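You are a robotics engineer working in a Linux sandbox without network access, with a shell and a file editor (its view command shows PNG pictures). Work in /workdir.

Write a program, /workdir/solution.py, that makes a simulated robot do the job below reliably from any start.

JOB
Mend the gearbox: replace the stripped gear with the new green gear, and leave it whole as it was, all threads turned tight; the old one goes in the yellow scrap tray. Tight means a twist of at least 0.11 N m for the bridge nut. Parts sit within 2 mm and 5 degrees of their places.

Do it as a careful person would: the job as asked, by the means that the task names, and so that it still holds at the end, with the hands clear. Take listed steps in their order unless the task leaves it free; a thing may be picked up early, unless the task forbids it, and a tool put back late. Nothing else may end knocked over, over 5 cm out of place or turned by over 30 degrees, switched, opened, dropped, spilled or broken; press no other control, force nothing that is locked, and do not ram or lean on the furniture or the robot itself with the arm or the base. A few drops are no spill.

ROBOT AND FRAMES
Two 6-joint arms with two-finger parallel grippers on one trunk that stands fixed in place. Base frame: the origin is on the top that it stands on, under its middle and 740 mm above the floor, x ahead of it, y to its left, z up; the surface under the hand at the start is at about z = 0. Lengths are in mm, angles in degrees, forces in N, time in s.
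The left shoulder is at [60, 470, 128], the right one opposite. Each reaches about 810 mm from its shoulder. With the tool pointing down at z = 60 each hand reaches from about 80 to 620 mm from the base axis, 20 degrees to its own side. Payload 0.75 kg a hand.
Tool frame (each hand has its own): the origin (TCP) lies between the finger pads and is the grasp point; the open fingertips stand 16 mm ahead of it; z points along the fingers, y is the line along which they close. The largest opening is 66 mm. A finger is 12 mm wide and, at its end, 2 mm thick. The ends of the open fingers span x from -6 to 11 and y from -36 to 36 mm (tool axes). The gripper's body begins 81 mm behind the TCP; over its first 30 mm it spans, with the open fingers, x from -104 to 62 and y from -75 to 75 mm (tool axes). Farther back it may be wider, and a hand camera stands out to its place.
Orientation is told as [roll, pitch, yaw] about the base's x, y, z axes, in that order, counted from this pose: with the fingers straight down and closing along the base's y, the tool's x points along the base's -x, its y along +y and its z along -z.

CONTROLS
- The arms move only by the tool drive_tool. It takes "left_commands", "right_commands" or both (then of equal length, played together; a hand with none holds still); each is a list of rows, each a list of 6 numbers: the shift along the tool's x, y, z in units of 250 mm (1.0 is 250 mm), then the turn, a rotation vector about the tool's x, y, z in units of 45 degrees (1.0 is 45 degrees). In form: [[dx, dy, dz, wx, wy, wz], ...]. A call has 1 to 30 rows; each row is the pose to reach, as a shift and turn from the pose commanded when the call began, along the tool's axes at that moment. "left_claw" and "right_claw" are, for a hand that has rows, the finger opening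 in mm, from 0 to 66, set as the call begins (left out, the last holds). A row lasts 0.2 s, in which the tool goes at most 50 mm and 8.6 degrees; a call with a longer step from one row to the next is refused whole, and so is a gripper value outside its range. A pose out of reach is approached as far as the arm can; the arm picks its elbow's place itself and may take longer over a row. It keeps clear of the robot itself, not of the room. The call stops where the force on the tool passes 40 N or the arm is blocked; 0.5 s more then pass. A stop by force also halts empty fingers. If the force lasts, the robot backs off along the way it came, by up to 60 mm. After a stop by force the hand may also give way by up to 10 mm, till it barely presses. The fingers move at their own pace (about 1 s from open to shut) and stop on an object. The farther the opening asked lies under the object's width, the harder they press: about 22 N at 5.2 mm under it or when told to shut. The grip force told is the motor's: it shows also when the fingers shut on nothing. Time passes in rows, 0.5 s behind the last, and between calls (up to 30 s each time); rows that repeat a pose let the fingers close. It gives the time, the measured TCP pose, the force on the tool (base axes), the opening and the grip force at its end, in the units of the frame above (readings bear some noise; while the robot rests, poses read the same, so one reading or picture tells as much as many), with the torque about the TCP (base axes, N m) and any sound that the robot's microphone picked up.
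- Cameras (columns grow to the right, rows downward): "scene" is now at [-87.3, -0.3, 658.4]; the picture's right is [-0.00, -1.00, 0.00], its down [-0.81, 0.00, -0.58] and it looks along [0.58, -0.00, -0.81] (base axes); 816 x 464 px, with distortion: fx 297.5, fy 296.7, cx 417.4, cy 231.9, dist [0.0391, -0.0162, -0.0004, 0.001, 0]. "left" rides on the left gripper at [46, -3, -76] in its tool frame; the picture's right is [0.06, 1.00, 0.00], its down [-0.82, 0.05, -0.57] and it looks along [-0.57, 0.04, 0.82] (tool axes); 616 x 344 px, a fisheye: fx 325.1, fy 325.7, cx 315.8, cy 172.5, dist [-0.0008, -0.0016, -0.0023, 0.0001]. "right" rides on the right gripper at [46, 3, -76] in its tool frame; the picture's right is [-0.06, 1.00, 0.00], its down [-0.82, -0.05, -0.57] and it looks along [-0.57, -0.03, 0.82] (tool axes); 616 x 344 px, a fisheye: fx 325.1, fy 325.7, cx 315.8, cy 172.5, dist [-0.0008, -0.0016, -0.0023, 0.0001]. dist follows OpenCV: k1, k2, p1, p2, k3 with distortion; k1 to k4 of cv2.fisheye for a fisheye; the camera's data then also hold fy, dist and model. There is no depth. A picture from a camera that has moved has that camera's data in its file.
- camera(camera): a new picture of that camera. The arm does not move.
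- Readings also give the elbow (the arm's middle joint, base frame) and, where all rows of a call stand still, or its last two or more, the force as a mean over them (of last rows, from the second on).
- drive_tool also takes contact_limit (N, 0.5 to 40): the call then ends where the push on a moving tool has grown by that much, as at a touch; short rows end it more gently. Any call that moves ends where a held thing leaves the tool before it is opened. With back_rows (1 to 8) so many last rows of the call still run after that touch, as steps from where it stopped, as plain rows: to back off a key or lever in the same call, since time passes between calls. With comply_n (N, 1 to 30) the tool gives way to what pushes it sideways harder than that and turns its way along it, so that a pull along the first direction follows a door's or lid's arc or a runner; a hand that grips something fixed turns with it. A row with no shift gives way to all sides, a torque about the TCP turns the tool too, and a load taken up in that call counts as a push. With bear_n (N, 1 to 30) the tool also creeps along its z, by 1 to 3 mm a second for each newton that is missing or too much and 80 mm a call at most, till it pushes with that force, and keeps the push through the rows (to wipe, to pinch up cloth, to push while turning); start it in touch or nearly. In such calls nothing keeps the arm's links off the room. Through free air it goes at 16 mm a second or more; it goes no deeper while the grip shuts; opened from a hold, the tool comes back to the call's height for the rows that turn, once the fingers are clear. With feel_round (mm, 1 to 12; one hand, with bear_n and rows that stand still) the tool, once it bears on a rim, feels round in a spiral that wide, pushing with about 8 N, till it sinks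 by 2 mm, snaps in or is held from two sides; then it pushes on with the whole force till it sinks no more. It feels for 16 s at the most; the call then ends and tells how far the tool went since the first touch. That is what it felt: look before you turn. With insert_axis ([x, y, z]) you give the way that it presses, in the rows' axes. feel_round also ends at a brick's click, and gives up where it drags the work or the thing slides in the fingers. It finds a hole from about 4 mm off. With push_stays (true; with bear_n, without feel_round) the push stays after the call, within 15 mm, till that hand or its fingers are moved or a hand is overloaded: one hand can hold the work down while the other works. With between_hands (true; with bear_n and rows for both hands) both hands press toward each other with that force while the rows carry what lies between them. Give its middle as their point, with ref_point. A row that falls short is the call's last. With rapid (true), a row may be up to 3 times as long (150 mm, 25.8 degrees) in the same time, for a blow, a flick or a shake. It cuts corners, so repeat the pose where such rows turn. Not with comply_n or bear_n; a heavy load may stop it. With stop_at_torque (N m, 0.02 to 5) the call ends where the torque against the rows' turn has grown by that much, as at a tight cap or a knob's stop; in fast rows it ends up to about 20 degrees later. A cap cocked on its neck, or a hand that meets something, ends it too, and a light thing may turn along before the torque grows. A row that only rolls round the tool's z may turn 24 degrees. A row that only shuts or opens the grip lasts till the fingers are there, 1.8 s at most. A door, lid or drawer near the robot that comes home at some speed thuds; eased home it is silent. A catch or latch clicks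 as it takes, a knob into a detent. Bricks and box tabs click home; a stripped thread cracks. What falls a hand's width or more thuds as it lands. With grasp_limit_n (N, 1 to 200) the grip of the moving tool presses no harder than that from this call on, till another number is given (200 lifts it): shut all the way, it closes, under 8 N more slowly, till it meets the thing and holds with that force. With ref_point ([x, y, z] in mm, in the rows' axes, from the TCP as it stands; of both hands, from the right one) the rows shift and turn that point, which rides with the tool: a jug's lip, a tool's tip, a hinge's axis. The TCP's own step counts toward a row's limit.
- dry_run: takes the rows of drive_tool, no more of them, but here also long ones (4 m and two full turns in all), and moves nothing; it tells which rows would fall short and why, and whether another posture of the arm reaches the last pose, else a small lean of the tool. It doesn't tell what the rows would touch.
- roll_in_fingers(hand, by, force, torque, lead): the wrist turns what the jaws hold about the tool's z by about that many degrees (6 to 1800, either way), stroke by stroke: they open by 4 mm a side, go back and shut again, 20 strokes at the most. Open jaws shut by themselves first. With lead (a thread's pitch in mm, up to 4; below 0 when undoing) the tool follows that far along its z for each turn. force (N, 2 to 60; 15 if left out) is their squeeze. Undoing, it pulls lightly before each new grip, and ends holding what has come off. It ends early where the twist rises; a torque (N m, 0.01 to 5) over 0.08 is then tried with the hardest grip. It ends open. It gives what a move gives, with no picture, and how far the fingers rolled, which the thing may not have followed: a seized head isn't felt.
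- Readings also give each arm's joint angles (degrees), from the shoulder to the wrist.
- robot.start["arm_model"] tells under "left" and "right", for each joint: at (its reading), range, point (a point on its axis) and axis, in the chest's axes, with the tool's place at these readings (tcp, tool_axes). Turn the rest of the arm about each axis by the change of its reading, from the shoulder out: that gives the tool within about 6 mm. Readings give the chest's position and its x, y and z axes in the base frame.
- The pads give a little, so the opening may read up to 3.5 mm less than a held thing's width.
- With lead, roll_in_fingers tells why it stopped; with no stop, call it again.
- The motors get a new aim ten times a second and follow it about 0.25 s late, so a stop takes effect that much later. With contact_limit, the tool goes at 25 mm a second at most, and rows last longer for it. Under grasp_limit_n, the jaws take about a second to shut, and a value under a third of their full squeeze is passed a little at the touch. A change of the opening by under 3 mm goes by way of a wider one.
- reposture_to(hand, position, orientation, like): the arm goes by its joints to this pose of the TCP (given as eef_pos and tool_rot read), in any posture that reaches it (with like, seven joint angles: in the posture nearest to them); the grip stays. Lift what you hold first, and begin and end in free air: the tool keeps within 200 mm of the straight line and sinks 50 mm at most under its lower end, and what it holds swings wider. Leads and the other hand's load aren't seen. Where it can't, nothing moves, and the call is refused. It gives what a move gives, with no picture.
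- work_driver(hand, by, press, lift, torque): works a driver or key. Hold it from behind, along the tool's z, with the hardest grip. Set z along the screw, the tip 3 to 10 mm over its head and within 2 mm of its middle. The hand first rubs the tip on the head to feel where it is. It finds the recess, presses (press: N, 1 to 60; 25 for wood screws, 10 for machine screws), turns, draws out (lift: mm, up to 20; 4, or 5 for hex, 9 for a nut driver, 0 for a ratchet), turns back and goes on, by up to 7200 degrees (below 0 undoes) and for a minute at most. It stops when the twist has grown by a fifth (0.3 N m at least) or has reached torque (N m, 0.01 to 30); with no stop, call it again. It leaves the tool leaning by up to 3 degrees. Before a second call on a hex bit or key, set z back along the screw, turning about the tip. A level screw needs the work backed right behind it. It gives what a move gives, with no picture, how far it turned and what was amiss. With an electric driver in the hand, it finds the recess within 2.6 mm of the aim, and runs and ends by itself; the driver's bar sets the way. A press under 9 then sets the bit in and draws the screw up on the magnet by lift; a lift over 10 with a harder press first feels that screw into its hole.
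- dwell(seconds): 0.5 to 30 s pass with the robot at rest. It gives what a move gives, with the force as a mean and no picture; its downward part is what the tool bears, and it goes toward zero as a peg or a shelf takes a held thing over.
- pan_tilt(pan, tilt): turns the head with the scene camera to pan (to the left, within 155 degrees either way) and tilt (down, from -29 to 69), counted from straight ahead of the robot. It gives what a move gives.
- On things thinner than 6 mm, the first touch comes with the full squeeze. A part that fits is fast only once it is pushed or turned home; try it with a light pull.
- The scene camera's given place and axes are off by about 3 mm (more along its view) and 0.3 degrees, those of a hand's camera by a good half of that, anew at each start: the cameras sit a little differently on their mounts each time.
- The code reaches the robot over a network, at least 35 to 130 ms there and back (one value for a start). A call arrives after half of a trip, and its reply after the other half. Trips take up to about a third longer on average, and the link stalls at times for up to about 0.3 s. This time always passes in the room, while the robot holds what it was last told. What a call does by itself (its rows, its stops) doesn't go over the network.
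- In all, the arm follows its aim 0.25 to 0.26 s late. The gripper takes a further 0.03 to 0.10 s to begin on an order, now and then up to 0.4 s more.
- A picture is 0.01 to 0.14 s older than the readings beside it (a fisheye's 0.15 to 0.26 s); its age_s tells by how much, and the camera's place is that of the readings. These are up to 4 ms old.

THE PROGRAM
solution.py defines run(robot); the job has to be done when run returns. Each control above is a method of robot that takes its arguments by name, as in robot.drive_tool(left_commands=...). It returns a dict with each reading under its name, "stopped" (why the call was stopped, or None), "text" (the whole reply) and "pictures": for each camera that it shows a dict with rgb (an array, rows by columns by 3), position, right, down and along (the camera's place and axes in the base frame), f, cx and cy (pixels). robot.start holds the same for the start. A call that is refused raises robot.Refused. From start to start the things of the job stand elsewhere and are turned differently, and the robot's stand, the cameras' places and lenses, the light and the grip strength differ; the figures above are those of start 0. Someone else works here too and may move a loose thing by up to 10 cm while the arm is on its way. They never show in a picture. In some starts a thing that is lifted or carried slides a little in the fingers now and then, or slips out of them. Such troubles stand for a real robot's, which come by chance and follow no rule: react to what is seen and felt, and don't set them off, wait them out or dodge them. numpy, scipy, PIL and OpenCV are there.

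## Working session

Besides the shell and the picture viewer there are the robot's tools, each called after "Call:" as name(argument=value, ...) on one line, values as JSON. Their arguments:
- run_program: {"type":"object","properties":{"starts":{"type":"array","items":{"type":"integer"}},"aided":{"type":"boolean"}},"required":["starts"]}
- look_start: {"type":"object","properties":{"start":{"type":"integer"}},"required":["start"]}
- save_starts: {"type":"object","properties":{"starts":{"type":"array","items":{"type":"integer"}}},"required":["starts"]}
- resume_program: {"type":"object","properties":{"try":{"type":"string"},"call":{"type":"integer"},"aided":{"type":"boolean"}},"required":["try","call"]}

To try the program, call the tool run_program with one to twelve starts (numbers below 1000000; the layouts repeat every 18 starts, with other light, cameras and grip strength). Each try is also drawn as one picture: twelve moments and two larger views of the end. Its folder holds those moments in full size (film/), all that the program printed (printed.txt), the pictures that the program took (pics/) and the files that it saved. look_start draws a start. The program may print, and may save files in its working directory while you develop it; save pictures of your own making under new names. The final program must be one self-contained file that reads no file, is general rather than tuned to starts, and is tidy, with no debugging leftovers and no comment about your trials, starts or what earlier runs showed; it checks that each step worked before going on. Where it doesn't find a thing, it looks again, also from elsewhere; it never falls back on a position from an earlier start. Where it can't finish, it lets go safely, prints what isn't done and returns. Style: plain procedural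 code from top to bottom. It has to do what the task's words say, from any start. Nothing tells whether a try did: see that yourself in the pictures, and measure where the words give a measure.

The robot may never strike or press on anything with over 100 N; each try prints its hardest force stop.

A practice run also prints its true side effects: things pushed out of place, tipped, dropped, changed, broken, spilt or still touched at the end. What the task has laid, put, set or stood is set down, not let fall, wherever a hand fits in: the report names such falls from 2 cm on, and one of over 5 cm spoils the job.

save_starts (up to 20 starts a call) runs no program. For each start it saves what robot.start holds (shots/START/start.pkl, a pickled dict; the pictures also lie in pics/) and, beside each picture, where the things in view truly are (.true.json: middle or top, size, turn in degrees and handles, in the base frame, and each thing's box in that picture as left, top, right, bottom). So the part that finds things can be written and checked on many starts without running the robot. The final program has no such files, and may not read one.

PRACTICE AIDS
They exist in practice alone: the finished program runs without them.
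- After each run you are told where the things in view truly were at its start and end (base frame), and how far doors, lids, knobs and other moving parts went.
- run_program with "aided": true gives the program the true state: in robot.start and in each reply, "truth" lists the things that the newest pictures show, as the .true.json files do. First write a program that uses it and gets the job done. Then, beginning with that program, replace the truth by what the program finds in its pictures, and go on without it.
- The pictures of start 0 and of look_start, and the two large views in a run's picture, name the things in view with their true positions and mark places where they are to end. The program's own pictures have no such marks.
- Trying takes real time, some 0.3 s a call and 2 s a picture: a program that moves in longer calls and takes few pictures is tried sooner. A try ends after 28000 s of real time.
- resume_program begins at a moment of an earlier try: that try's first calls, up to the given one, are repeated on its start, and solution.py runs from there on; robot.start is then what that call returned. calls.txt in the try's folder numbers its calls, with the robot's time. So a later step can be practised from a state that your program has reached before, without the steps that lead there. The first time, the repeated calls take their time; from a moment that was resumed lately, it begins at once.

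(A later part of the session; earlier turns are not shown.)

```bash
cd /workdir && ls -la . src dev && cat src/a_base.py src/b_shapes.py
```

```text
.:
total 56
drwxr-xr-x  8 agent agent  4096 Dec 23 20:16 .
drwxr-xr-x 22 root  root   4096 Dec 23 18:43 ..
drwxr-xr-x  2 agent agent  4096 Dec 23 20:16 dev
drwxr-xr-x  2 agent agent  4096 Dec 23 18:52 pics
drwxr-xr-x 26 agent agent  4096 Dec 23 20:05 runs
drwxr-xr-x 20 agent agent  4096 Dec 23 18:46 shots
-rw-r--r--  1 agent agent 23661 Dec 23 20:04 solution.py
drwxr-xr-x  2 agent agent  4096 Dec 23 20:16 src
drwxr-xr-x  3 agent agent  4096 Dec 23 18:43 start0

dev:
total 116
drwxr-xr-x 2 agent agent 4096 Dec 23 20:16 .
drwxr-xr-x 8 agent agent 4096 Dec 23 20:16 ..
-rw-r--r-- 1 agent agent 4636 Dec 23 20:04 arm.py
-rw-r--r-- 1 agent agent 1126 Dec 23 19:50 dbg.py
-rw-r--r-- 1 agent agent 1425 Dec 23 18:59 e3.py
-rw-r--r-- 1 agent agent  749 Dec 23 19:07 e4.py
-rw-r--r-- 1 agent agent 1065 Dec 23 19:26 e5.py
-rw-r--r-- 1 agent agent 1162 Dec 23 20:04 e6.py
-rw-r--r-- 1 agent agent  765 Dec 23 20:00 e7.py
-rw-r--r-- 1 agent agent  567 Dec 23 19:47 fol.py
-rw-r--r-- 1 agent agent 1584 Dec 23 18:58 kin.py
-rw-r--r-- 1 agent agent 1581 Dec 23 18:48 lib0.py
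-rw-r--r-- 1 agent agent 3733 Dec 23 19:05 mdl.py
-rwxr-xr-x 1 agent agent  171 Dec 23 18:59 mk.sh
-rw-r--r-- 1 agent agent  998 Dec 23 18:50 mont.py
-rw-r--r-- 1 agent agent 1058 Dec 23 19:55 plt.py
-rw-r--r-- 1 agent agent 1652 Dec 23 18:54 t1.py
-rw-r--r-- 1 agent agent 1271 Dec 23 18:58 t2.py
-rw-r--r-- 1 agent agent 1427 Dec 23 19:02 t3.py
-rw-r--r-- 1 agent agent 3504 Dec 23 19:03 t4.py
-rw-r--r-- 1 agent agent  722 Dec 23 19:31 t5.py
-rw-r--r-- 1 agent agent  749 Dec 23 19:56 t6.py
-rw-r--r-- 1 agent agent 1501 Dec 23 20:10 t7.py
-rw-r--r-- 1 agent agent 2007 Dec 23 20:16 t8.py
-rw-r--r-- 1 agent agent 9007 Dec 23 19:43 trk.py
-rw-r--r-- 1 agent agent 1938 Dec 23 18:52 vis0.py

src:
total 36
drwxr-xr-x 2 agent agent  4096 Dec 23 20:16 .
drwxr-xr-x 8 agent agent  4096 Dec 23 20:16 ..
-rw-r--r-- 1 agent agent  1650 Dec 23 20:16 a_base.py
-rw-r--r-- 1 agent agent  6798 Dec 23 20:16 b_shapes.py
-rw-r--r-- 1 agent agent 12394 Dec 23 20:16 c_vision.py
"""Mend the gearbox: undo the nuts, lift the bridge off, swap the gear, build it up again and scrap the old gear.

Poses are 4 x 4 matrices in mm, angles are in degrees. The gearbox's own frame has its origin on the table under
the gearbox's middle, y toward the motor end and z up. A part's frame has its origin in the middle of its underside.
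"""
from types import SimpleNamespace

import cv2
import numpy as np

inv, norm = np.linalg.inv, np.linalg.norm
S = SimpleNamespace()  # what the program knows of the robot and the things


class Setback(Exception):
    """A step did not work out."""


# ---------------------------------------------------------------- poses

def turn(v):
    return cv2.Rodrigues(np.radians(np.array(v, float)))[0]


def rotvec(R):
    return np.degrees(cv2.Rodrigues(np.ascontiguousarray(R))[0].ravel())


def pose(p=(0, 0, 0), R=np.eye(3)):
    M = np.eye(4)
    M[:3, :3], M[:3, 3] = R, p
    return M


def apply(M, P):
    return np.asarray(P, float) @ M[:3, :3].T + M[:3, 3]


def gap(A, B):
    """The shift and turn, in the outer frame's axes, that take A to B."""
    return np.r_[B[:3, 3] - A[:3, 3], rotvec(B[:3, :3] @ A[:3, :3].T)]


def shifted(M, d):
    return pose(M[:3, 3] + d[:3], turn(d[3:]) @ M[:3, :3])


def raised(M, z):
    return pose((0, 0, z)) @ M


def spun(M, angle):
    return M @ pose(R=turn([0, 0, angle]))


def pointing(roll, pitch, yaw):
    return turn([0, 0, yaw]) @ turn([0, pitch, 0]) @ turn([roll, 0, 0]) @ np.diag([-1., 1, -1])


def from_axes(axes):
    return turn(rotvec(np.array(axes, float).T))


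def cross(a, b):
    return a[..., 0] * b[..., 1] - a[..., 1] * b[..., 0]


# ---------------------------------------------------------------- the things, as stacks of coloured prisms

PALETTE = {'board': (190, 172, 140), 'wood': (160, 125, 80), 'frame': (66, 62, 62), 'red': (150, 32, 24),
           'brass': (135, 92, 24), 'blue': (30, 58, 120), 'green': (30, 90, 36), 'brown': (100, 64, 36),
           'black': (36, 32, 30), 'yellow': (185, 130, 8), 'hole': (12, 14, 10)}
COLOURS = list(PALETTE)


def ring(r, x=0, y=0, n=24):
    t = np.arange(n) * 2 * np.pi / n
    return np.c_[x + r * np.cos(t), y + r * np.sin(t)]


def rect(x0, x1, y0, y1):
    return np.array([[x0, y0], [x1, y0], [x1, y1], [x0, y1]], float)


def wheel():
    tooth = np.array([[21.65, -1.4], [25.7, -.5], [25.7, .5], [21.65, 1.4]])
    return np.vstack([tooth @ turn([0, 0, 7.5 + 15 * i])[:2, :2].T for i in range(24)])


def prism(colour, z0, z1, *loops, sharp=True):
    """Without a colour, a prism only hides what is behind it. The edges of sharp ones are looked for in pictures."""
    a = np.vstack(loops)
    return SimpleNamespace(colour=COLOURS.index(colour) if colour else -1, z=np.array([z0, z1], float), corner=a,
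                           ahead=np.vstack([np.roll(l, -1, 0) - l for l in loops]),
                           behind=np.vstack([l - np.roll(l, 1, 0) for l in loops]),
                           lo=a.min(0), hi=a.max(0), round=len(a) > 8, sharp=sharp and bool(colour))


def gear(colour):
    return [prism(colour, 0, 8, ring(7), sharp=False), prism(colour, 8, 16, wheel()),
            prism(colour, 16, 24, ring(9), sharp=False), prism('hole', 24, 24.05, ring(2.6, n=12))]


def grasp(point, lean):
    """The tool's pose that has a point between its pads, closing along x with the camera toward y."""
    R = turn([lean, 0, 0]) @ pointing(0, 0, -90)
    return pose(np.array(point) - R @ [1 if lean else 0, 0, 9], R)


BOARD_TOP, PLATE_TOP, PILLAR_TOP, PIN_TOP, STUD_TOP = 18, 54, 81, 85, 95
BLUE_Y, GEAR_Y, WHITE_Y, STUD_Y = 27.3, -7.1, -41.5, 90
BOARD = [prism('board', 0, BOARD_TOP, rect(-145, 175, -340, 340), sharp=False)]
FIXTURES = [prism('wood', 18, 26, rect(-39, 39, -110, 110), rect(-33, 33, -104, 104), sharp=False),
            prism(None, 18, 19, rect(-33, 33, -104, 104)), prism(None, 0, 270, rect(186, 400, -240, 240)),
            *[prism(None, 18, 32, ring(3, x, -190, 12)) for x in (-45, 30, 105)]]
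FRAME = [prism('frame', 50, PLATE_TOP, rect(-32, 32, -103, 103)),
         prism('frame', 18, 50, rect(-32, 32, -103, -97), rect(-32, 32, 97, 103)),
         prism(None, PLATE_TOP, 64, ring(12, 0, 62)), prism(None, PLATE_TOP, 62, ring(26, 0, BLUE_Y)),
         prism(None, 62, 70, ring(12, 0, BLUE_Y)),
         *[prism(None, PLATE_TOP, PIN_TOP, ring(2.5, 0, y, 6)) for y in (BLUE_Y, GEAR_Y, WHITE_Y)],
         *[prism('brass', PLATE_TOP, PILLAR_TOP, ring(5.2, 0, y, 12)) for y in (-STUD_Y, STUD_Y)],
         *[prism(None, PILLAR_TOP, STUD_TOP, ring(2.5, 0, y, 6)) for y in (-STUD_Y, STUD_Y)]]
NUT = [prism('brass', 0, 3, ring(5), sharp=False), prism('brass', 3, 12, ring(10), ring(2.6, n=12))]
# The white gear and its pulley come off with the bridge, and then hang lower in it than they sit.
BRIDGE = [prism('red', 0, 4, rect(-13, 13, -102, 102)),
          prism('red', 4, 14, rect(-13, -10, -18, 68), rect(10, 13, -18, 68)),
          prism(None, 4, 27, ring(15.5, 0, WHITE_Y)), prism(None, -18, -1, ring(26, 0, WHITE_Y)),
          prism(None, -34, -18, ring(7, 0, WHITE_Y))]
PULLEY = [prism('black', 11, 13, ring(15)), prism(None, 0, 11, ring(14.8))]
TRAY_EDGE = np.vstack([ring(10, 45 * x, 45 * y, 12)[np.arange(4) + 3 * i - 12]
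                       for i, (x, y) in enumerate([(1, 1), (-1, 1), (-1, -1), (1, -1)])])
TRAY = [prism('yellow', 0, 22, TRAY_EDGE)]
TRAY[0].round = False

SIDE = {'left': 1, 'right': -1}
OTHER = {'left': 'right', 'right': 'left'}
GEAR_WAYS = dict(seat=(0, GEAR_Y, PLATE_TOP), hand='right', grasp=grasp((0, 0, 12), 15), opening=66, width=49,
                 spins=np.arange(0, 360, 15), lying=pose(), middle=12, area=1900)
NUT_WAYS = dict(shape=NUT, colour='brass', grasp=grasp((0, 0, 11), 0), opening=34, width=18.3,
                spins=np.arange(0, 360, 15), lying=pose(), middle=8, area=350)
PARTS = {
    'old gear': SimpleNamespace(shape=gear('brown'), colour='brown', **GEAR_WAYS),
    'new gear': SimpleNamespace(shape=gear('green'), colour='green', **GEAR_WAYS),
    'left nut': SimpleNamespace(seat=(0, STUD_Y, 85), hand='left', **NUT_WAYS),
    'right nut': SimpleNamespace(seat=(0, -STUD_Y, 85), hand='right', **NUT_WAYS),
    'bridge': SimpleNamespace(shape=BRIDGE, colour='red', seat=(0, 0, PILLAR_TOP), hand='right',
                              grasp=grasp((0, -9, 5), 15), opening=44, width=25.3, spins=[0],
                              lying=pose((0, 0, 18.2), turn([-10.2, 0, 0])), middle=24, area=4600),
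    'tray': SimpleNamespace(shape=TRAY, colour='yellow', lying=pose(), middle=12, area=12500)}
# The edge of a finger that the hand's camera sees, from the finger's inner face.
FINGER = np.array([[15.6, 18.65, -20], [8.73, .26, 17], [-1.02, -.13, 16], [-21.93, 5.76, -40]])


def hand_points(width):
    fingers = [(x, side * (width / 2 + y), z)
               for z, x0, x1, thick in ((17, -6, 11, 3), (0, -8, 12, 10), (-20, -15, 16, 19), (-50, -26, 25, 32))
               for x in (x0, (x0 + x1) / 2, x1) for y in (0, thick) for side in (1, -1)]
    rail = [(x, y, -81) for x in (-32, 0, 32) for y in np.linspace(-75, 75, 7)]
    block = [(x, y, z) for x in (-104, -80, -55) for y in (-24, 0, 24) for z in (-81, -125)]
    camera = [(x, y, z) for x in (35, 62) for y in (-14, 14) for z in (-62, -95)]
    return np.array(fingers + rail + block + camera, float)


def rim_points(p, step):
    """Points along a prism's sides, about a step apart, with the direction of the side at each."""
    length = norm(p.ahead, axis=1)
    n = np.ceil(length / step).astype(int)
    i = np.repeat(np.arange(len(n)), n)
    along = (np.arange(n.sum()) - np.repeat(n.cumsum() - n, n) + .5) / n[i]
    return p.corner[i] + along[:, None] * p.ahead[i], p.ahead[i] / length[i, None]


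def underside(shape):
    rims = [(rim_points(p, 8)[0][::max(1, len(p.corner) // 12)], p.z[0]) for p in shape]
    return np.vstack([np.c_[xy, np.full(len(xy), z)] for xy, z in rims])


def clearance(points, things):
    """How far each point is from the things, counting everything under a thing as part of it."""
    least = np.full(points.shape[:-1], 1e3)
    for shape, M in things:
        Q = apply(inv(M), points)
        for p in shape:
            out, half = np.abs(Q[..., :2] - (p.lo + p.hi) / 2), (p.hi - p.lo) / 2
            beside = norm(out, axis=-1) - half[0] if p.round else (out - half).max(-1)
            least = np.minimum(least, np.maximum(beside, Q[..., 2] - p.z[1]))
    return least
```

```bash
cd /workdir && cat src/c_vision.py
```

```text
# ---------------------------------------------------------------- pictures

MIX = np.array([[1 / 3, 1 / 3, 1 / 3], [1, -1, 0], [.5, .5, -1]], np.float32)
SPREAD = np.array([.55, .16, .22], np.float32)


def tone(rgb):
    """Brightness, red over green and yellow over blue, all on a log scale."""
    return np.log(np.maximum(np.asarray(rgb, np.float32), 0) + 12) @ MIX.T


TONES = tone(list(PALETTE.values()))


def likeness(tones, colour):
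    return 1 / (1 + (((tones - TONES[colour]) / SPREAD) ** 2).sum(-1) / 3)


def camera_pose(c):
    return pose(c['position'], from_axes([c['right'], c['down'], c['along']]))


def project(c, P):
    k = c['dist']
    x, y, z = P[..., 0], P[..., 1], P[..., 2]
    if c['model'] == 'fisheye':
        r = np.hypot(x, y) + 1e-9
        a = np.arctan2(r, z)
        q = np.minimum(a, 1.4) ** 2
        s = a * (1 + q * (k[0] + q * (k[1] + q * (k[2] + q * k[3])))) / r
        x, y = x * s, y * s
    else:
        x, y = x / np.maximum(z, 1e-3), y / np.maximum(z, 1e-3)
        q = np.minimum(x * x + y * y, 3.)
        s = 1 + q * (k[0] + q * (k[1] + q * k[4]))
        x, y = x * s + 2 * k[2] * x * y + k[3] * (q + 2 * x * x), y * s + k[2] * (q + 2 * y * y) + 2 * k[3] * x * y
    return np.stack([c['cx'] + c['f'] * x, c['cy'] + c['fy'] * y], -1)


def rays(c, uv):
    m = (uv - [c['cx'], c['cy']]) / [c['f'], c['fy']]
    for _ in range(5):
        a = norm(m, axis=-1, keepdims=True) + 1e-9
        d = np.c_[m / a * np.sin(a), np.cos(a)] if c['model'] == 'fisheye' else np.c_[m, np.ones(len(m))]
        m = m + (uv - project(c, d)) / [c['f'], c['fy']]
    return d / norm(d, axis=-1, keepdims=True)


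def sample(image, uv):
    u, v = np.moveaxis(uv, -1, 0).astype(np.float32)
    return cv2.remap(image, u, v, cv2.INTER_CUBIC, borderMode=cv2.BORDER_REPLICATE)


def in_view(c, uv):
    h, w = c['hidden'].shape
    u, v = np.moveaxis(uv, -1, 0)
    inside = (u > 4) & (u < w - 5) & (v > 4) & (v < h - 5)
    return inside & ~c['hidden'][v.clip(0, h - 1).astype(int), u.clip(0, w - 1).astype(int)]


def develop(c, gain=1.):
    c['soft'] = cv2.GaussianBlur(c['rgb'].astype(np.float32), (0, 0), .7) * np.float32(gain)
    c['tone'] = tone(c['soft'])
    c.setdefault('hidden', np.zeros(c['rgb'].shape[:2], bool))


def board_gain(c, things):
    """The gains that give the lit part of the board its known colour; None if little of the board shows."""
    h, w = c['hidden'].shape
    uv = np.mgrid[8:w:16, 8:h:16].reshape(2, -1).T
    uv = uv[in_view(c, uv)]
    uv = uv[cast(things, rays(c, uv))[1] == COLOURS.index('board')]
    if len(uv) < 30:
        return None
    rgb = c['rgb'][uv[:, 1], uv[:, 0]].astype(float)
    return np.array(PALETTE['board']) / np.median(rgb[rgb.sum(1) >= np.median(rgb.sum(1))], axis=0).clip(20)


def finger_mask(c, mount, width):
    mask = np.zeros(c['rgb'].shape[:2], np.uint8)
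    rim = np.vstack([[[25, 150, -47], [25, 15, -47], [21, 26, -42]], FINGER[1:], [[-29, 8, -58], [-29, 150, -58]]])
    rim = np.vstack([np.linspace(a, b, 8) for a, b in zip(rim, np.roll(rim, -1, 0))])
    for side in (1, -1):
        uv = project(c, apply(inv(mount), (rim + [0, width / 2, 0]) * [1, side, 1]))
        cv2.fillPoly(mask, [np.rint(uv).astype(np.int32)], 1)
    return cv2.dilate(mask, np.ones((9, 9))) > 0


def cast(things, D):
    """Depth, colour and prism number of what each ray meets. Things are (shape, pose in the camera's frame)."""
    depth, colour, owner = np.full(len(D), 1e9), np.full(len(D), -1), np.full(len(D), -1)
    number = -1
    for shape, M in things:
        o, d = inv(M)[:3, 3], D @ M[:3, :3]
        dz = np.where(np.abs(d[:, 2]) < 1e-6, 1e-6, d[:, 2])
        for p in shape:
            number += 1
            t = (p.z - o[2]) / dz[:, None]
            enter, leave = np.maximum(t.min(1), 0), t.max(1)
            A, B = o[:2] + d[:, :2] * enter[:, None], o[:2] + d[:, :2] * leave[:, None]
            i = np.flatnonzero((leave > 0) & (enter < depth)
                               & (np.minimum(A, B) < p.hi).all(1) & (np.maximum(A, B) > p.lo).all(1))
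            w, across = p.corner - o[:2], cross(d[i, None, :2], p.ahead) + 1e-12
            t, s = cross(w, p.ahead) / across, cross(w, d[i, None, :2]) / across
            met = (s >= 0) & (s < 1) & (t > enter[i, None])
            hit = np.where(met.sum(1) % 2 == 1, enter[i], np.where(met, t, 1e9).min(1))
            ok = (hit <= leave[i]) & (hit < depth[i])
            depth[i[ok]], colour[i[ok]], owner[i[ok]] = hit[ok], p.colour, number
    return depth, colour, owner


def outline(shape, M, step=2.):
    """Points on the rims and upright contours of a shape, with their directions and prism numbers."""
    o = inv(M)[:2, 3]
    rows = []
    for number, p in enumerate(shape):
        if p.sharp:
            xy, direction = rim_points(p, step)
            rows += [np.c_[xy, np.full(len(xy), z), direction, np.tile([0, number], (len(xy), 1))]
                     for z in p.z[int(p.z[1] - p.z[0] < 1):]]
            xy = p.corner[cross(p.corner - o, p.ahead) * cross(p.corner - o, p.behind) < 0]
            rows += [np.c_[xy, np.tile([z, 0, 0, 1, number], (len(xy), 1))] for z in np.arange(p.z[0] + 1, p.z[1], step)]
    rows = np.vstack(rows)
    return rows[:, :3], rows[:, 3:6], rows[:, 6]


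def drawn(c, M, P, D):
    """Where edge points fall in the picture, and the edges' normals there."""
    uv = project(c, apply(M, P))
    t = project(c, apply(M, P + .1 * D)) - uv
    return uv, np.c_[-t[:, 1], t[:, 0]] / (norm(t, axis=1, keepdims=True) + 1e-9)


def visible(c, shape, M, others):
    """The edge points that should show between two known colours, with their directions and those colours."""
    P, D, number = outline(shape, M)
    uv, n = drawn(c, M, P, D)
    ok = in_view(c, uv) & (apply(M, P)[:, 2] > 10)
    P, D, number, uv, n = P[ok], D[ok], number[ok], uv[ok], n[ok]
    beside = (uv + np.array([-2.5, -.3, .3, 2.5])[:, None, None] * n).reshape(-1, 2)
    depth, colour, owner = (a.reshape(4, -1) for a in cast([(shape, M)] + others, rays(c, beside)))
    own = ((owner[1:3] == number) & (np.abs(depth[1:3] - norm(apply(M, P), axis=1)) < 3)).any(0)
    ok = own & (colour[1] != colour[2]) & (colour[0] == colour[1]) & (colour[2] == colour[3]) & (colour.min(0) >= 0)
    return P[ok], D[ok], colour[1, ok], colour[2, ok]


def halfway(profiles, j):
    """Where, in half pixels from j, each profile is halfway through its step."""
    window = profiles[np.arange(len(j))[:, None], j[:, None] + np.arange(-4, 5)]
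    step = window[:, -1:] - window[:, :1]
    done = ((window - window[:, :1]) * step).sum(-1) / ((step * step).sum(-1) + 1e-6)
    return 4.5 - done.clip(0, 1).sum(1)


def find_edges(c, uv, n, A, B, reach):
    """Along each normal, the offset of the best step from colour A to colour B, and how much it counts."""
    s = np.arange(-reach - 3, reach + 3.1, .5)
    rgb = sample(c['soft'], uv[:, None] + s[:, None] * n[:, None])
    t = tone(rgb)
    way = (TONES[B] - TONES[A]) / SPREAD ** 2
    way /= norm(way * SPREAD, axis=1, keepdims=True)
    g = ((t[:, 2:] - t[:, :-2]) * way[:, None]).sum(-1)[:, 4:-4]
    peak = (g[:, 1:-1] >= g[:, :-2]) & (g[:, 1:-1] > g[:, 2:])
    score = peak * g[:, 1:-1].clip(0, .6) * likeness(t[:, 2:-10], A[:, None]) * likeness(t[:, 10:-2], B[:, None])
    score /= 1 + (s[6:-6] / reach) ** 2
    j, best = score.argmax(1) + 6, score.max(1)
    return s[j] + halfway(rgb, j) / 2, (best / .12).clip(0, 1) * (best > .02)


def nudged(M, x, pivot):
    R = turn(x[3:])
    return M @ pose(pivot + x[:3] - R @ pivot, R)


def align(c, M, M0, P, uv, n, offset, weight, reach, slack, pivot):
    """Move M so that its edge points meet the found edges, staying within about slack of M0."""
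    D = inv(M0) @ M
    moved = np.r_[apply(D, pivot) - pivot, rotvec(D[:3, :3])]
    J = np.stack([((project(c, apply(nudged(M, e, pivot), P)) - uv) * n).sum(1) * 100 for e in np.eye(6) / 100], 1)
    hold, x = 1 / np.array(slack, float) ** 2, np.zeros(6)
    for scale in reach * np.array([1, .6, .4, .3, .25]):
        w = weight / (1 + ((offset - J @ x) / scale) ** 2) ** 2 / 4
        x = np.linalg.solve(J.T @ (w[:, None] * J) + np.diag(hold), J.T @ (w * offset) - hold * moved)
    return nudged(M, x, pivot), (np.abs(offset - J @ x) < 1) & (weight > 0)


def slide(c, shape, M, others, reach):
    """Slide a shape over the picture to where its edges have their colours; gives a score and the pose."""
    P, D, A, B = visible(c, shape, M, others)
    if len(P) < 10:
        return 0, M
    P, D, A, B = (a[::1 + len(P) // 200] for a in (P, D, A, B))
    uv, n = drawn(c, M, P, D)
    maps = c.setdefault('maps', {})
    for colour in set(A) | set(B):
        if colour not in maps:
            maps[colour] = np.pad(likeness(c['tone'], colour) * ~c['hidden'], 90)
    total = 0
    for a, b, ka, kb in zip(np.rint(uv - 2 * n).astype(int) + 90, np.rint(uv + 2 * n).astype(int) + 90, A, B):
        a, b = (np.s_[v - reach:v + reach + 1, u - reach:u + reach + 1] for u, v in (a, b))
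        total = total + np.maximum(maps[ka][a] * maps[kb][b] - maps[kb][a] * maps[ka][b], 0)
    total = cv2.GaussianBlur(total / (len(P) + 5), (0, 0), 1)
    v, u = np.unravel_index(total.argmax(), total.shape)
    a, b = rays(c, np.median(uv, 0) + [[0, 0], [u - reach, v - reach]])
    return total.max(), pose(R=turn(np.degrees(np.cross(a, b)))) @ M


def track(c, shape, guesses, others, slack, search=0, pivot=np.zeros(3)):
    """Fit a shape to the picture from the best of the guesses; gives its pose, and the share and count of edges met."""
    M0 = M = guesses[0]
    if search:
        _, M, M0 = max((slide(c, shape, G, others, search) + (G,) for G in guesses), key=lambda found: found[0])
    for i, reach in enumerate((8, 6, 4, 3, 2)):
        if i % 2 == 0:
            P, D, A, B = visible(c, shape, M, others)
        if len(P) < 10:
            return M0, 0, 0
        uv, n = drawn(c, M, P, D)
        offset, weight = find_edges(c, uv, n, A, B, reach)
        M, met = align(c, M, M0, P, uv, n, offset, weight, reach, slack, pivot)
    return M, met.mean(), met.sum()


def fit_mount(c, mount, width):
    """The hand camera's pose in the tool's frame, from the dark fingers' edges in its picture."""
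    P, D = [], []
    spans = np.linspace(.35, .95, 12), np.linspace(.2, .8, 5), np.linspace(.04, .9, 20)
    for side in (1, -1):
        corners = (FINGER + [0, width / 2, 0]) * [1, side, 1]
        for a, b, t in zip(corners, corners[1:], spans):
            P.append(a + t[:, None] * (b - a))
            D.append(np.tile(side * (b - a) / norm(b - a), (len(t), 1)))
    P, D, M = np.vstack(P), np.vstack(D), inv(mount)
    grey = c['soft'].mean(-1)
    for reach in (25, 18, 12, 8, 5, 3, 3):
        uv, n = drawn(c, M, P, D)
        s = np.arange(-reach - 3, reach + 3.1, .5)
        profiles = sample(grey, uv[:, None] + s[:, None] * n[:, None]).clip(0)
        rise = np.log((profiles[:, 2:] + 12) / (profiles[:, :-2] + 12))[:, 5:-5]
        j = rise.argmax(1) + 6
        M, met = align(c, M, inv(mount), P, uv, n, s[j] + halfway(profiles[..., None], j) / 2, 4. * (rise.max(1) > .12),
                       reach * .6, (1.5, 1.5, 1.5, .1, .1, .1), mount[:3, 3])
    return inv(M) if met.mean() > .6 else mount


def patches(c, eye, colour, z, area):
    """The patches of a colour in a view from above of the plane at height z, each as an array of its points."""
    step = 2.
    grid = np.mgrid[area[0]:area[1]:step, area[2]:area[3]:step, z:z + 1].transpose(1, 2, 3, 0)[:, :, 0]
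    uv = project(c, apply(inv(eye), grid))
    tones = sample(c['tone'], uv)
    alike = np.stack([likeness(tones, k) for k in range(len(COLOURS))])
    mine = alike[COLOURS.index(colour)]
    mask = in_view(c, uv) & (mine > .35) & (mine > .9 * alike.max(0))
    mask = cv2.morphologyEx(mask.astype(np.uint8), cv2.MORPH_OPEN, np.ones((2, 2)), anchor=(0, 0))
    count, labels = cv2.connectedComponents(cv2.dilate(mask, np.ones((5, 5))))
    found = [grid[(labels == k) & (mask > 0)] for k in range(1, count)]
    return [points for points in found if len(points) > 12]


def box_round(points):
    """The middle of the least rectangle round some points, and the turn that takes y to its long side."""
    middle, (a, b), angle = cv2.minAreaRect(points[:, :2].astype(np.float32))
    return np.array(middle), (angle + (90 if a > b else 0) + 90) % 180 - 90
```

```bash
cd /workdir && cat dev/kin.py dev/arm.py dev/t8.py
```

```text
from vis0 import *
DOWN = np.diag([-1., 1., -1.])
USED = [0, 1, 3, 4, 5, 6]
def rot_of(rpy): return Rot.from_euler('xyz', rpy, degrees=True).as_matrix() @ DOWN
def rpy_of(R): return Rot.from_matrix(R @ DOWN).as_euler('xyz', degrees=True)
def rotvec(R): return Rot.from_matrix(R).as_rotvec(degrees=True)
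def gap(A, B): return np.r_[B[:3, 3] - A[:3, 3], rotvec(B[:3, :3] @ A[:3, :3].T)]
def chain(start, hand):
    m = start['arm_model'][hand]; chest = T(np.array(start['chest axes']).T, start['chest position'])
    axis = np.array(m['axis'])[USED] @ chest[:3, :3].T
    return dict(at=np.array(m['at'])[USED], range=np.array(m['range'])[USED], point=apply(chest, np.array(m['point'])[USED]),
                axis=axis / np.linalg.norm(axis, axis=1, keepdims=True), tool=chest @ T(Rot.from_matrix(np.array(m['tool_axes']).T).as_matrix(), m['tcp']))
def forward(m, q):
    M = np.eye(4); axes, points = [], []
    for a, p, d in zip(m['axis'], m['point'], q - m['at']):
        axes.append(M[:3, :3] @ a); points.append(apply(M, p))
        R = turn(a * d); M = M @ T(R, p - R @ p)
    M = M @ m['tool']; axes = np.array(axes)
    return M, np.vstack([np.radians(np.cross(axes, M[:3, 3] - np.array(points))).T, axes.T])
def joints(m, goal, q):
    w = np.array([1, 1, 1, 3, 3, 3.])
    for i in range(60):
        M, J = forward(m, q); e = gap(M, goal) * w; J = J * w[:, None]
        if np.abs(e).max() < .002: break
        d = np.linalg.solve(J.T @ J + .001 * np.eye(6), J.T @ e)
        q = np.clip(q + d / max(1, np.abs(d).max() / 15), *m['range'].T)
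    return q, np.abs(e).max()
from kin import *
from mdl import *
from types import SimpleNamespace
import pickle
S = SimpleNamespace()
PLAY = np.array([.28, .62, .3, .1, .05, .22])
def begin(robot):
    S.robot = robot; S.now = dict(robot.start); S.arm = {}; S.log = []
    for hand in ('left', 'right'):
        c = robot.start['pictures'][hand]
        mount, q = fit_mount(c, inv(read(hand)) @ cam_pose(c), S.now[hand + '_grip_width'])
        print(hand, 'mount', mount[:3, 3], q)
        S.arm[hand] = SimpleNamespace(chain=chain(robot.start, hand), aim=read(hand), sag=np.zeros(6), mount=mount, shift=np.zeros(3), twist=np.eye(3))
def hear(reply):
    S.now.update(reply); return reply
def read(hand): return T(rot_of(S.now[hand + '_tool_rot']), S.now[hand + '_eef_pos'])
def angles(hand): return np.array(S.now[hand + '_joint angles'])[USED]
def tool(hand):
    a, M = S.arm[hand], read(hand)
    return T(a.twist @ M[:3, :3], M[:3, 3] + a.shift)
def as_read(hand, M):
    a = S.arm[hand]
    return T(a.twist.T @ M[:3, :3], M[:3, 3] - a.shift)
def shifted(M, d): return T(turn(d[3:]) @ M[:3, :3], M[:3, 3] + d[:3])
def drive(hand, poses, claw=None, **more):
    a = S.arm[hand]
    more[hand + '_commands'] = [(gap(np.eye(4), inv(a.aim) @ M) / [250, 250, 250, 45, 45, 45]).tolist() for M in poses]
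    if claw is not None: more[hand + '_claw'] = float(claw)
    reply = hear(S.robot.drive_tool(**more))
    a.aim = shifted(read(hand), a.sag) if reply['stopped'] else poses[-1]
    return reply
def move(hand, goal, pace=30, hold=1, claw=None, touch=False, **more):
    a = S.arm[hand]; M = read(hand); goal = as_read(hand, goal); way = gap(M, goal); q = angles(hand)
    n = min(29 - hold, int(max(np.linalg.norm(way[:3]) / pace, np.linalg.norm(way[3:]) / 6.5)) + 1)
    base, J = forward(a.chain, q); pull = gap(M, a.aim) - a.sag
    lag = np.clip(np.linalg.lstsq(J, pull, rcond=1e-3)[0], -PLAY, PLAY); pull -= J @ lag; poses = []
    for t in np.arange(1, n + 1) / n:
        q1 = joints(a.chain, shifted(base, way * t), q)[0]; J = forward(a.chain, q1)[1]
        lag = np.clip(lag + (q1 - q) * PLAY / .06, -PLAY, PLAY); q = q1
        poses.append(shifted(shifted(M, way * t), a.sag + J @ lag + pull * (1 - t)))
    reply = drive(hand, poses + poses[-1:] * hold, claw, **more)
    if not touch and not reply['stopped']: a.sag += GAIN * gap(read(hand), goal)
    return reply
GAIN = .35
def settle(hand, goal, near=.5, tries=4, **more):
    for i in range(tries):
        g = gap(tool(hand), goal)
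        if np.linalg.norm(g / [1, 1, 2, 1.2, 1.2, 1.2]) < near: break
        move(hand, goal, **more)
    return gap(tool(hand), goal)
def slack(hand): return shifted(read(hand), S.arm[hand].sag)
def grip(hand, width, **more): return drive(hand, [slack(hand)] * 2, width, **more)
def picture(hand):
    c = S.robot.camera(camera=hand)['pictures'][hand]
    c['mask'] = finger_mask(c, S.arm[hand].mount, S.now[hand + '_grip_width'])
    return c
def eye(hand): return tool(hand) @ S.arm[hand].mount
def show(hand, tag):
    r = S.now; M = tool(hand)
    print('%-14s t=%.0f' % (tag, r['time_s']), apply(inv(S.box), M[:3, 3]).round(1), rpy_of(M[:3, :3]).round(1), 'F', r[hand + '_ft_force'], 'Mz', r[hand + '_moment'][2], 'w', r[hand + '_grip_width'], r[hand + '_finger_force'], r['stopped'] or '')
def sight(hand, search=0, tag=''):
    c = picture(hand); a = S.arm[hand]; info = {}
    M, share, count = track(c, gearbox(S.fitted), inv(eye(hand)) @ S.box, mask=c['mask'], search=search, rigid=[(BOARD, np.eye(4))], info=info, slack=(10, 5) if search else (2, .7))
    true = S.box @ inv(M) @ inv(a.mount); R = read(hand)
    S.log.append(dict(hand=hand, tag=tag, c={k: v for k, v in c.items() if k not in ('tone', 'soft', 'mask')}, M=M, read=R, width=S.now[hand + '_grip_width'], mount=a.mount, fitted=list(S.fitted), box=S.box))
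    if share > .5 and count > 40:
        a.twist, a.shift = true[:3, :3] @ R[:3, :3].T, true[:3, 3] - R[:3, 3]
    print('  sight', tag, '%.2f %d' % (share, count), a.shift, rotvec(a.twist))
def at(x, y, z, yaw, frame=None): return (S.box if frame is None else frame) @ T(rot_of([0, 0, yaw]), [x, y, z])
def extra(r): return [l for l in r['text'].split('\n') if not l.startswith(('left', 'right', 'chest', 'head', 'time'))]
def spin(hand, angle, rise=0, pace=20, **more):
    a = S.arm[hand]; n = int(abs(angle) / pace) + 1; steps = np.arange(1, n + 1) / n
    more[hand + '_commands'] = [[0, 0, -rise * t / 250, 0, 0, -angle * t / 45] for t in steps]
    reply = hear(S.robot.drive_tool(**more))
    a.aim = shifted(read(hand), a.sag) if reply['stopped'] else a.aim @ T(turn([0, 0, -angle]), [0, 0, -rise])
    return reply
import json,pickle,time,sys
from PIL import Image
for f in ('a_base','b_shapes','c_vision'): exec(open('/workdir/src/%s.py'%f).read())
np.set_printoptions(precision=2,suppress=True,linewidth=200)
for i in range(18):
    s=pickle.load(open('/workdir/shots/%d/start.pkl'%i,'rb')); c=s['pictures']['scene']; t0=time.time()
    t=json.load(open('/workdir/shots/%d/pics/000_scene.true.json'%i))['things']; g={x['name']:np.array(x['centre']) for x in t if 'centre' in x}
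    develop(c); E=camera_pose(c); best=[]
    P=patches(c,E,'red',85,(120,560,-350,350))
    for p in sorted(P,key=len)[-4:]:
        near=np.vstack([q for q in P if abs(q[:,0].mean()-p[:,0].mean())<25 and abs(q[:,1].mean()-p[:,1].mean())<150])
        mid,yaw=box_round(near); B=pose((*mid,0),turn([0,0,yaw]))
        things=[(FRAME+FIXTURES+BOARD,inv(E)@B)]
        gain=board_gain(c,things); d=dict(c); d.pop('maps',0); develop(d,1 if gain is None else gain)
        from copy import copy
        sh=FRAME+FIXTURES+BOARD+[SimpleNamespace(**{**vars(p),'z':p.z+81}) for p in BRIDGE]
        M,share,n=track(d,sh,[inv(E)@B],[],(20,20,3,.4,.4,5),8)
        best.append((n*share,share,n,E@M,d,mid,yaw))
    best.sort(key=lambda b:-b[0]); _,share,n,B,d,mid,yaw=best[0]
    out='%d %.2f %d next %d err %s yaw %.1f rough %s'%(i,share,n,best[1][0] if len(best)>1 else 0,(B[:3,3]-g['gearbox frame']*[1,1,0]).round(1),rotvec(B[:3,:3])[2],(mid-g['gearbox frame'][:2]).round())
    for name,tn in (('new gear','green gear'),('tray','yellow scrap tray')):
        part=PARTS[name]; P=patches(d,inv(B)@E,part.colour,18+part.middle,(-200,180,-400,400))
        out+=' | '+' '.join('%d%s'%(len(p)*4,(box_round(p)[0]-(g[tn]-g['gearbox frame'])[:2]).round()) for p in sorted(P,key=len)[::-1][:3])
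    for h in ('left','right'):
        k=s['pictures'][h]; develop(k); R=pose(s[h+'_eef_pos'],pointing(*s[h+'_tool_rot'])); m0=inv(R)@camera_pose(k); m=fit_mount(k,m0,s[h+'_grip_width']); out+=' %s'%gap(m0,m)[:3].round(1)
    print(out,'%.1f'%(time.time()-t0))
```

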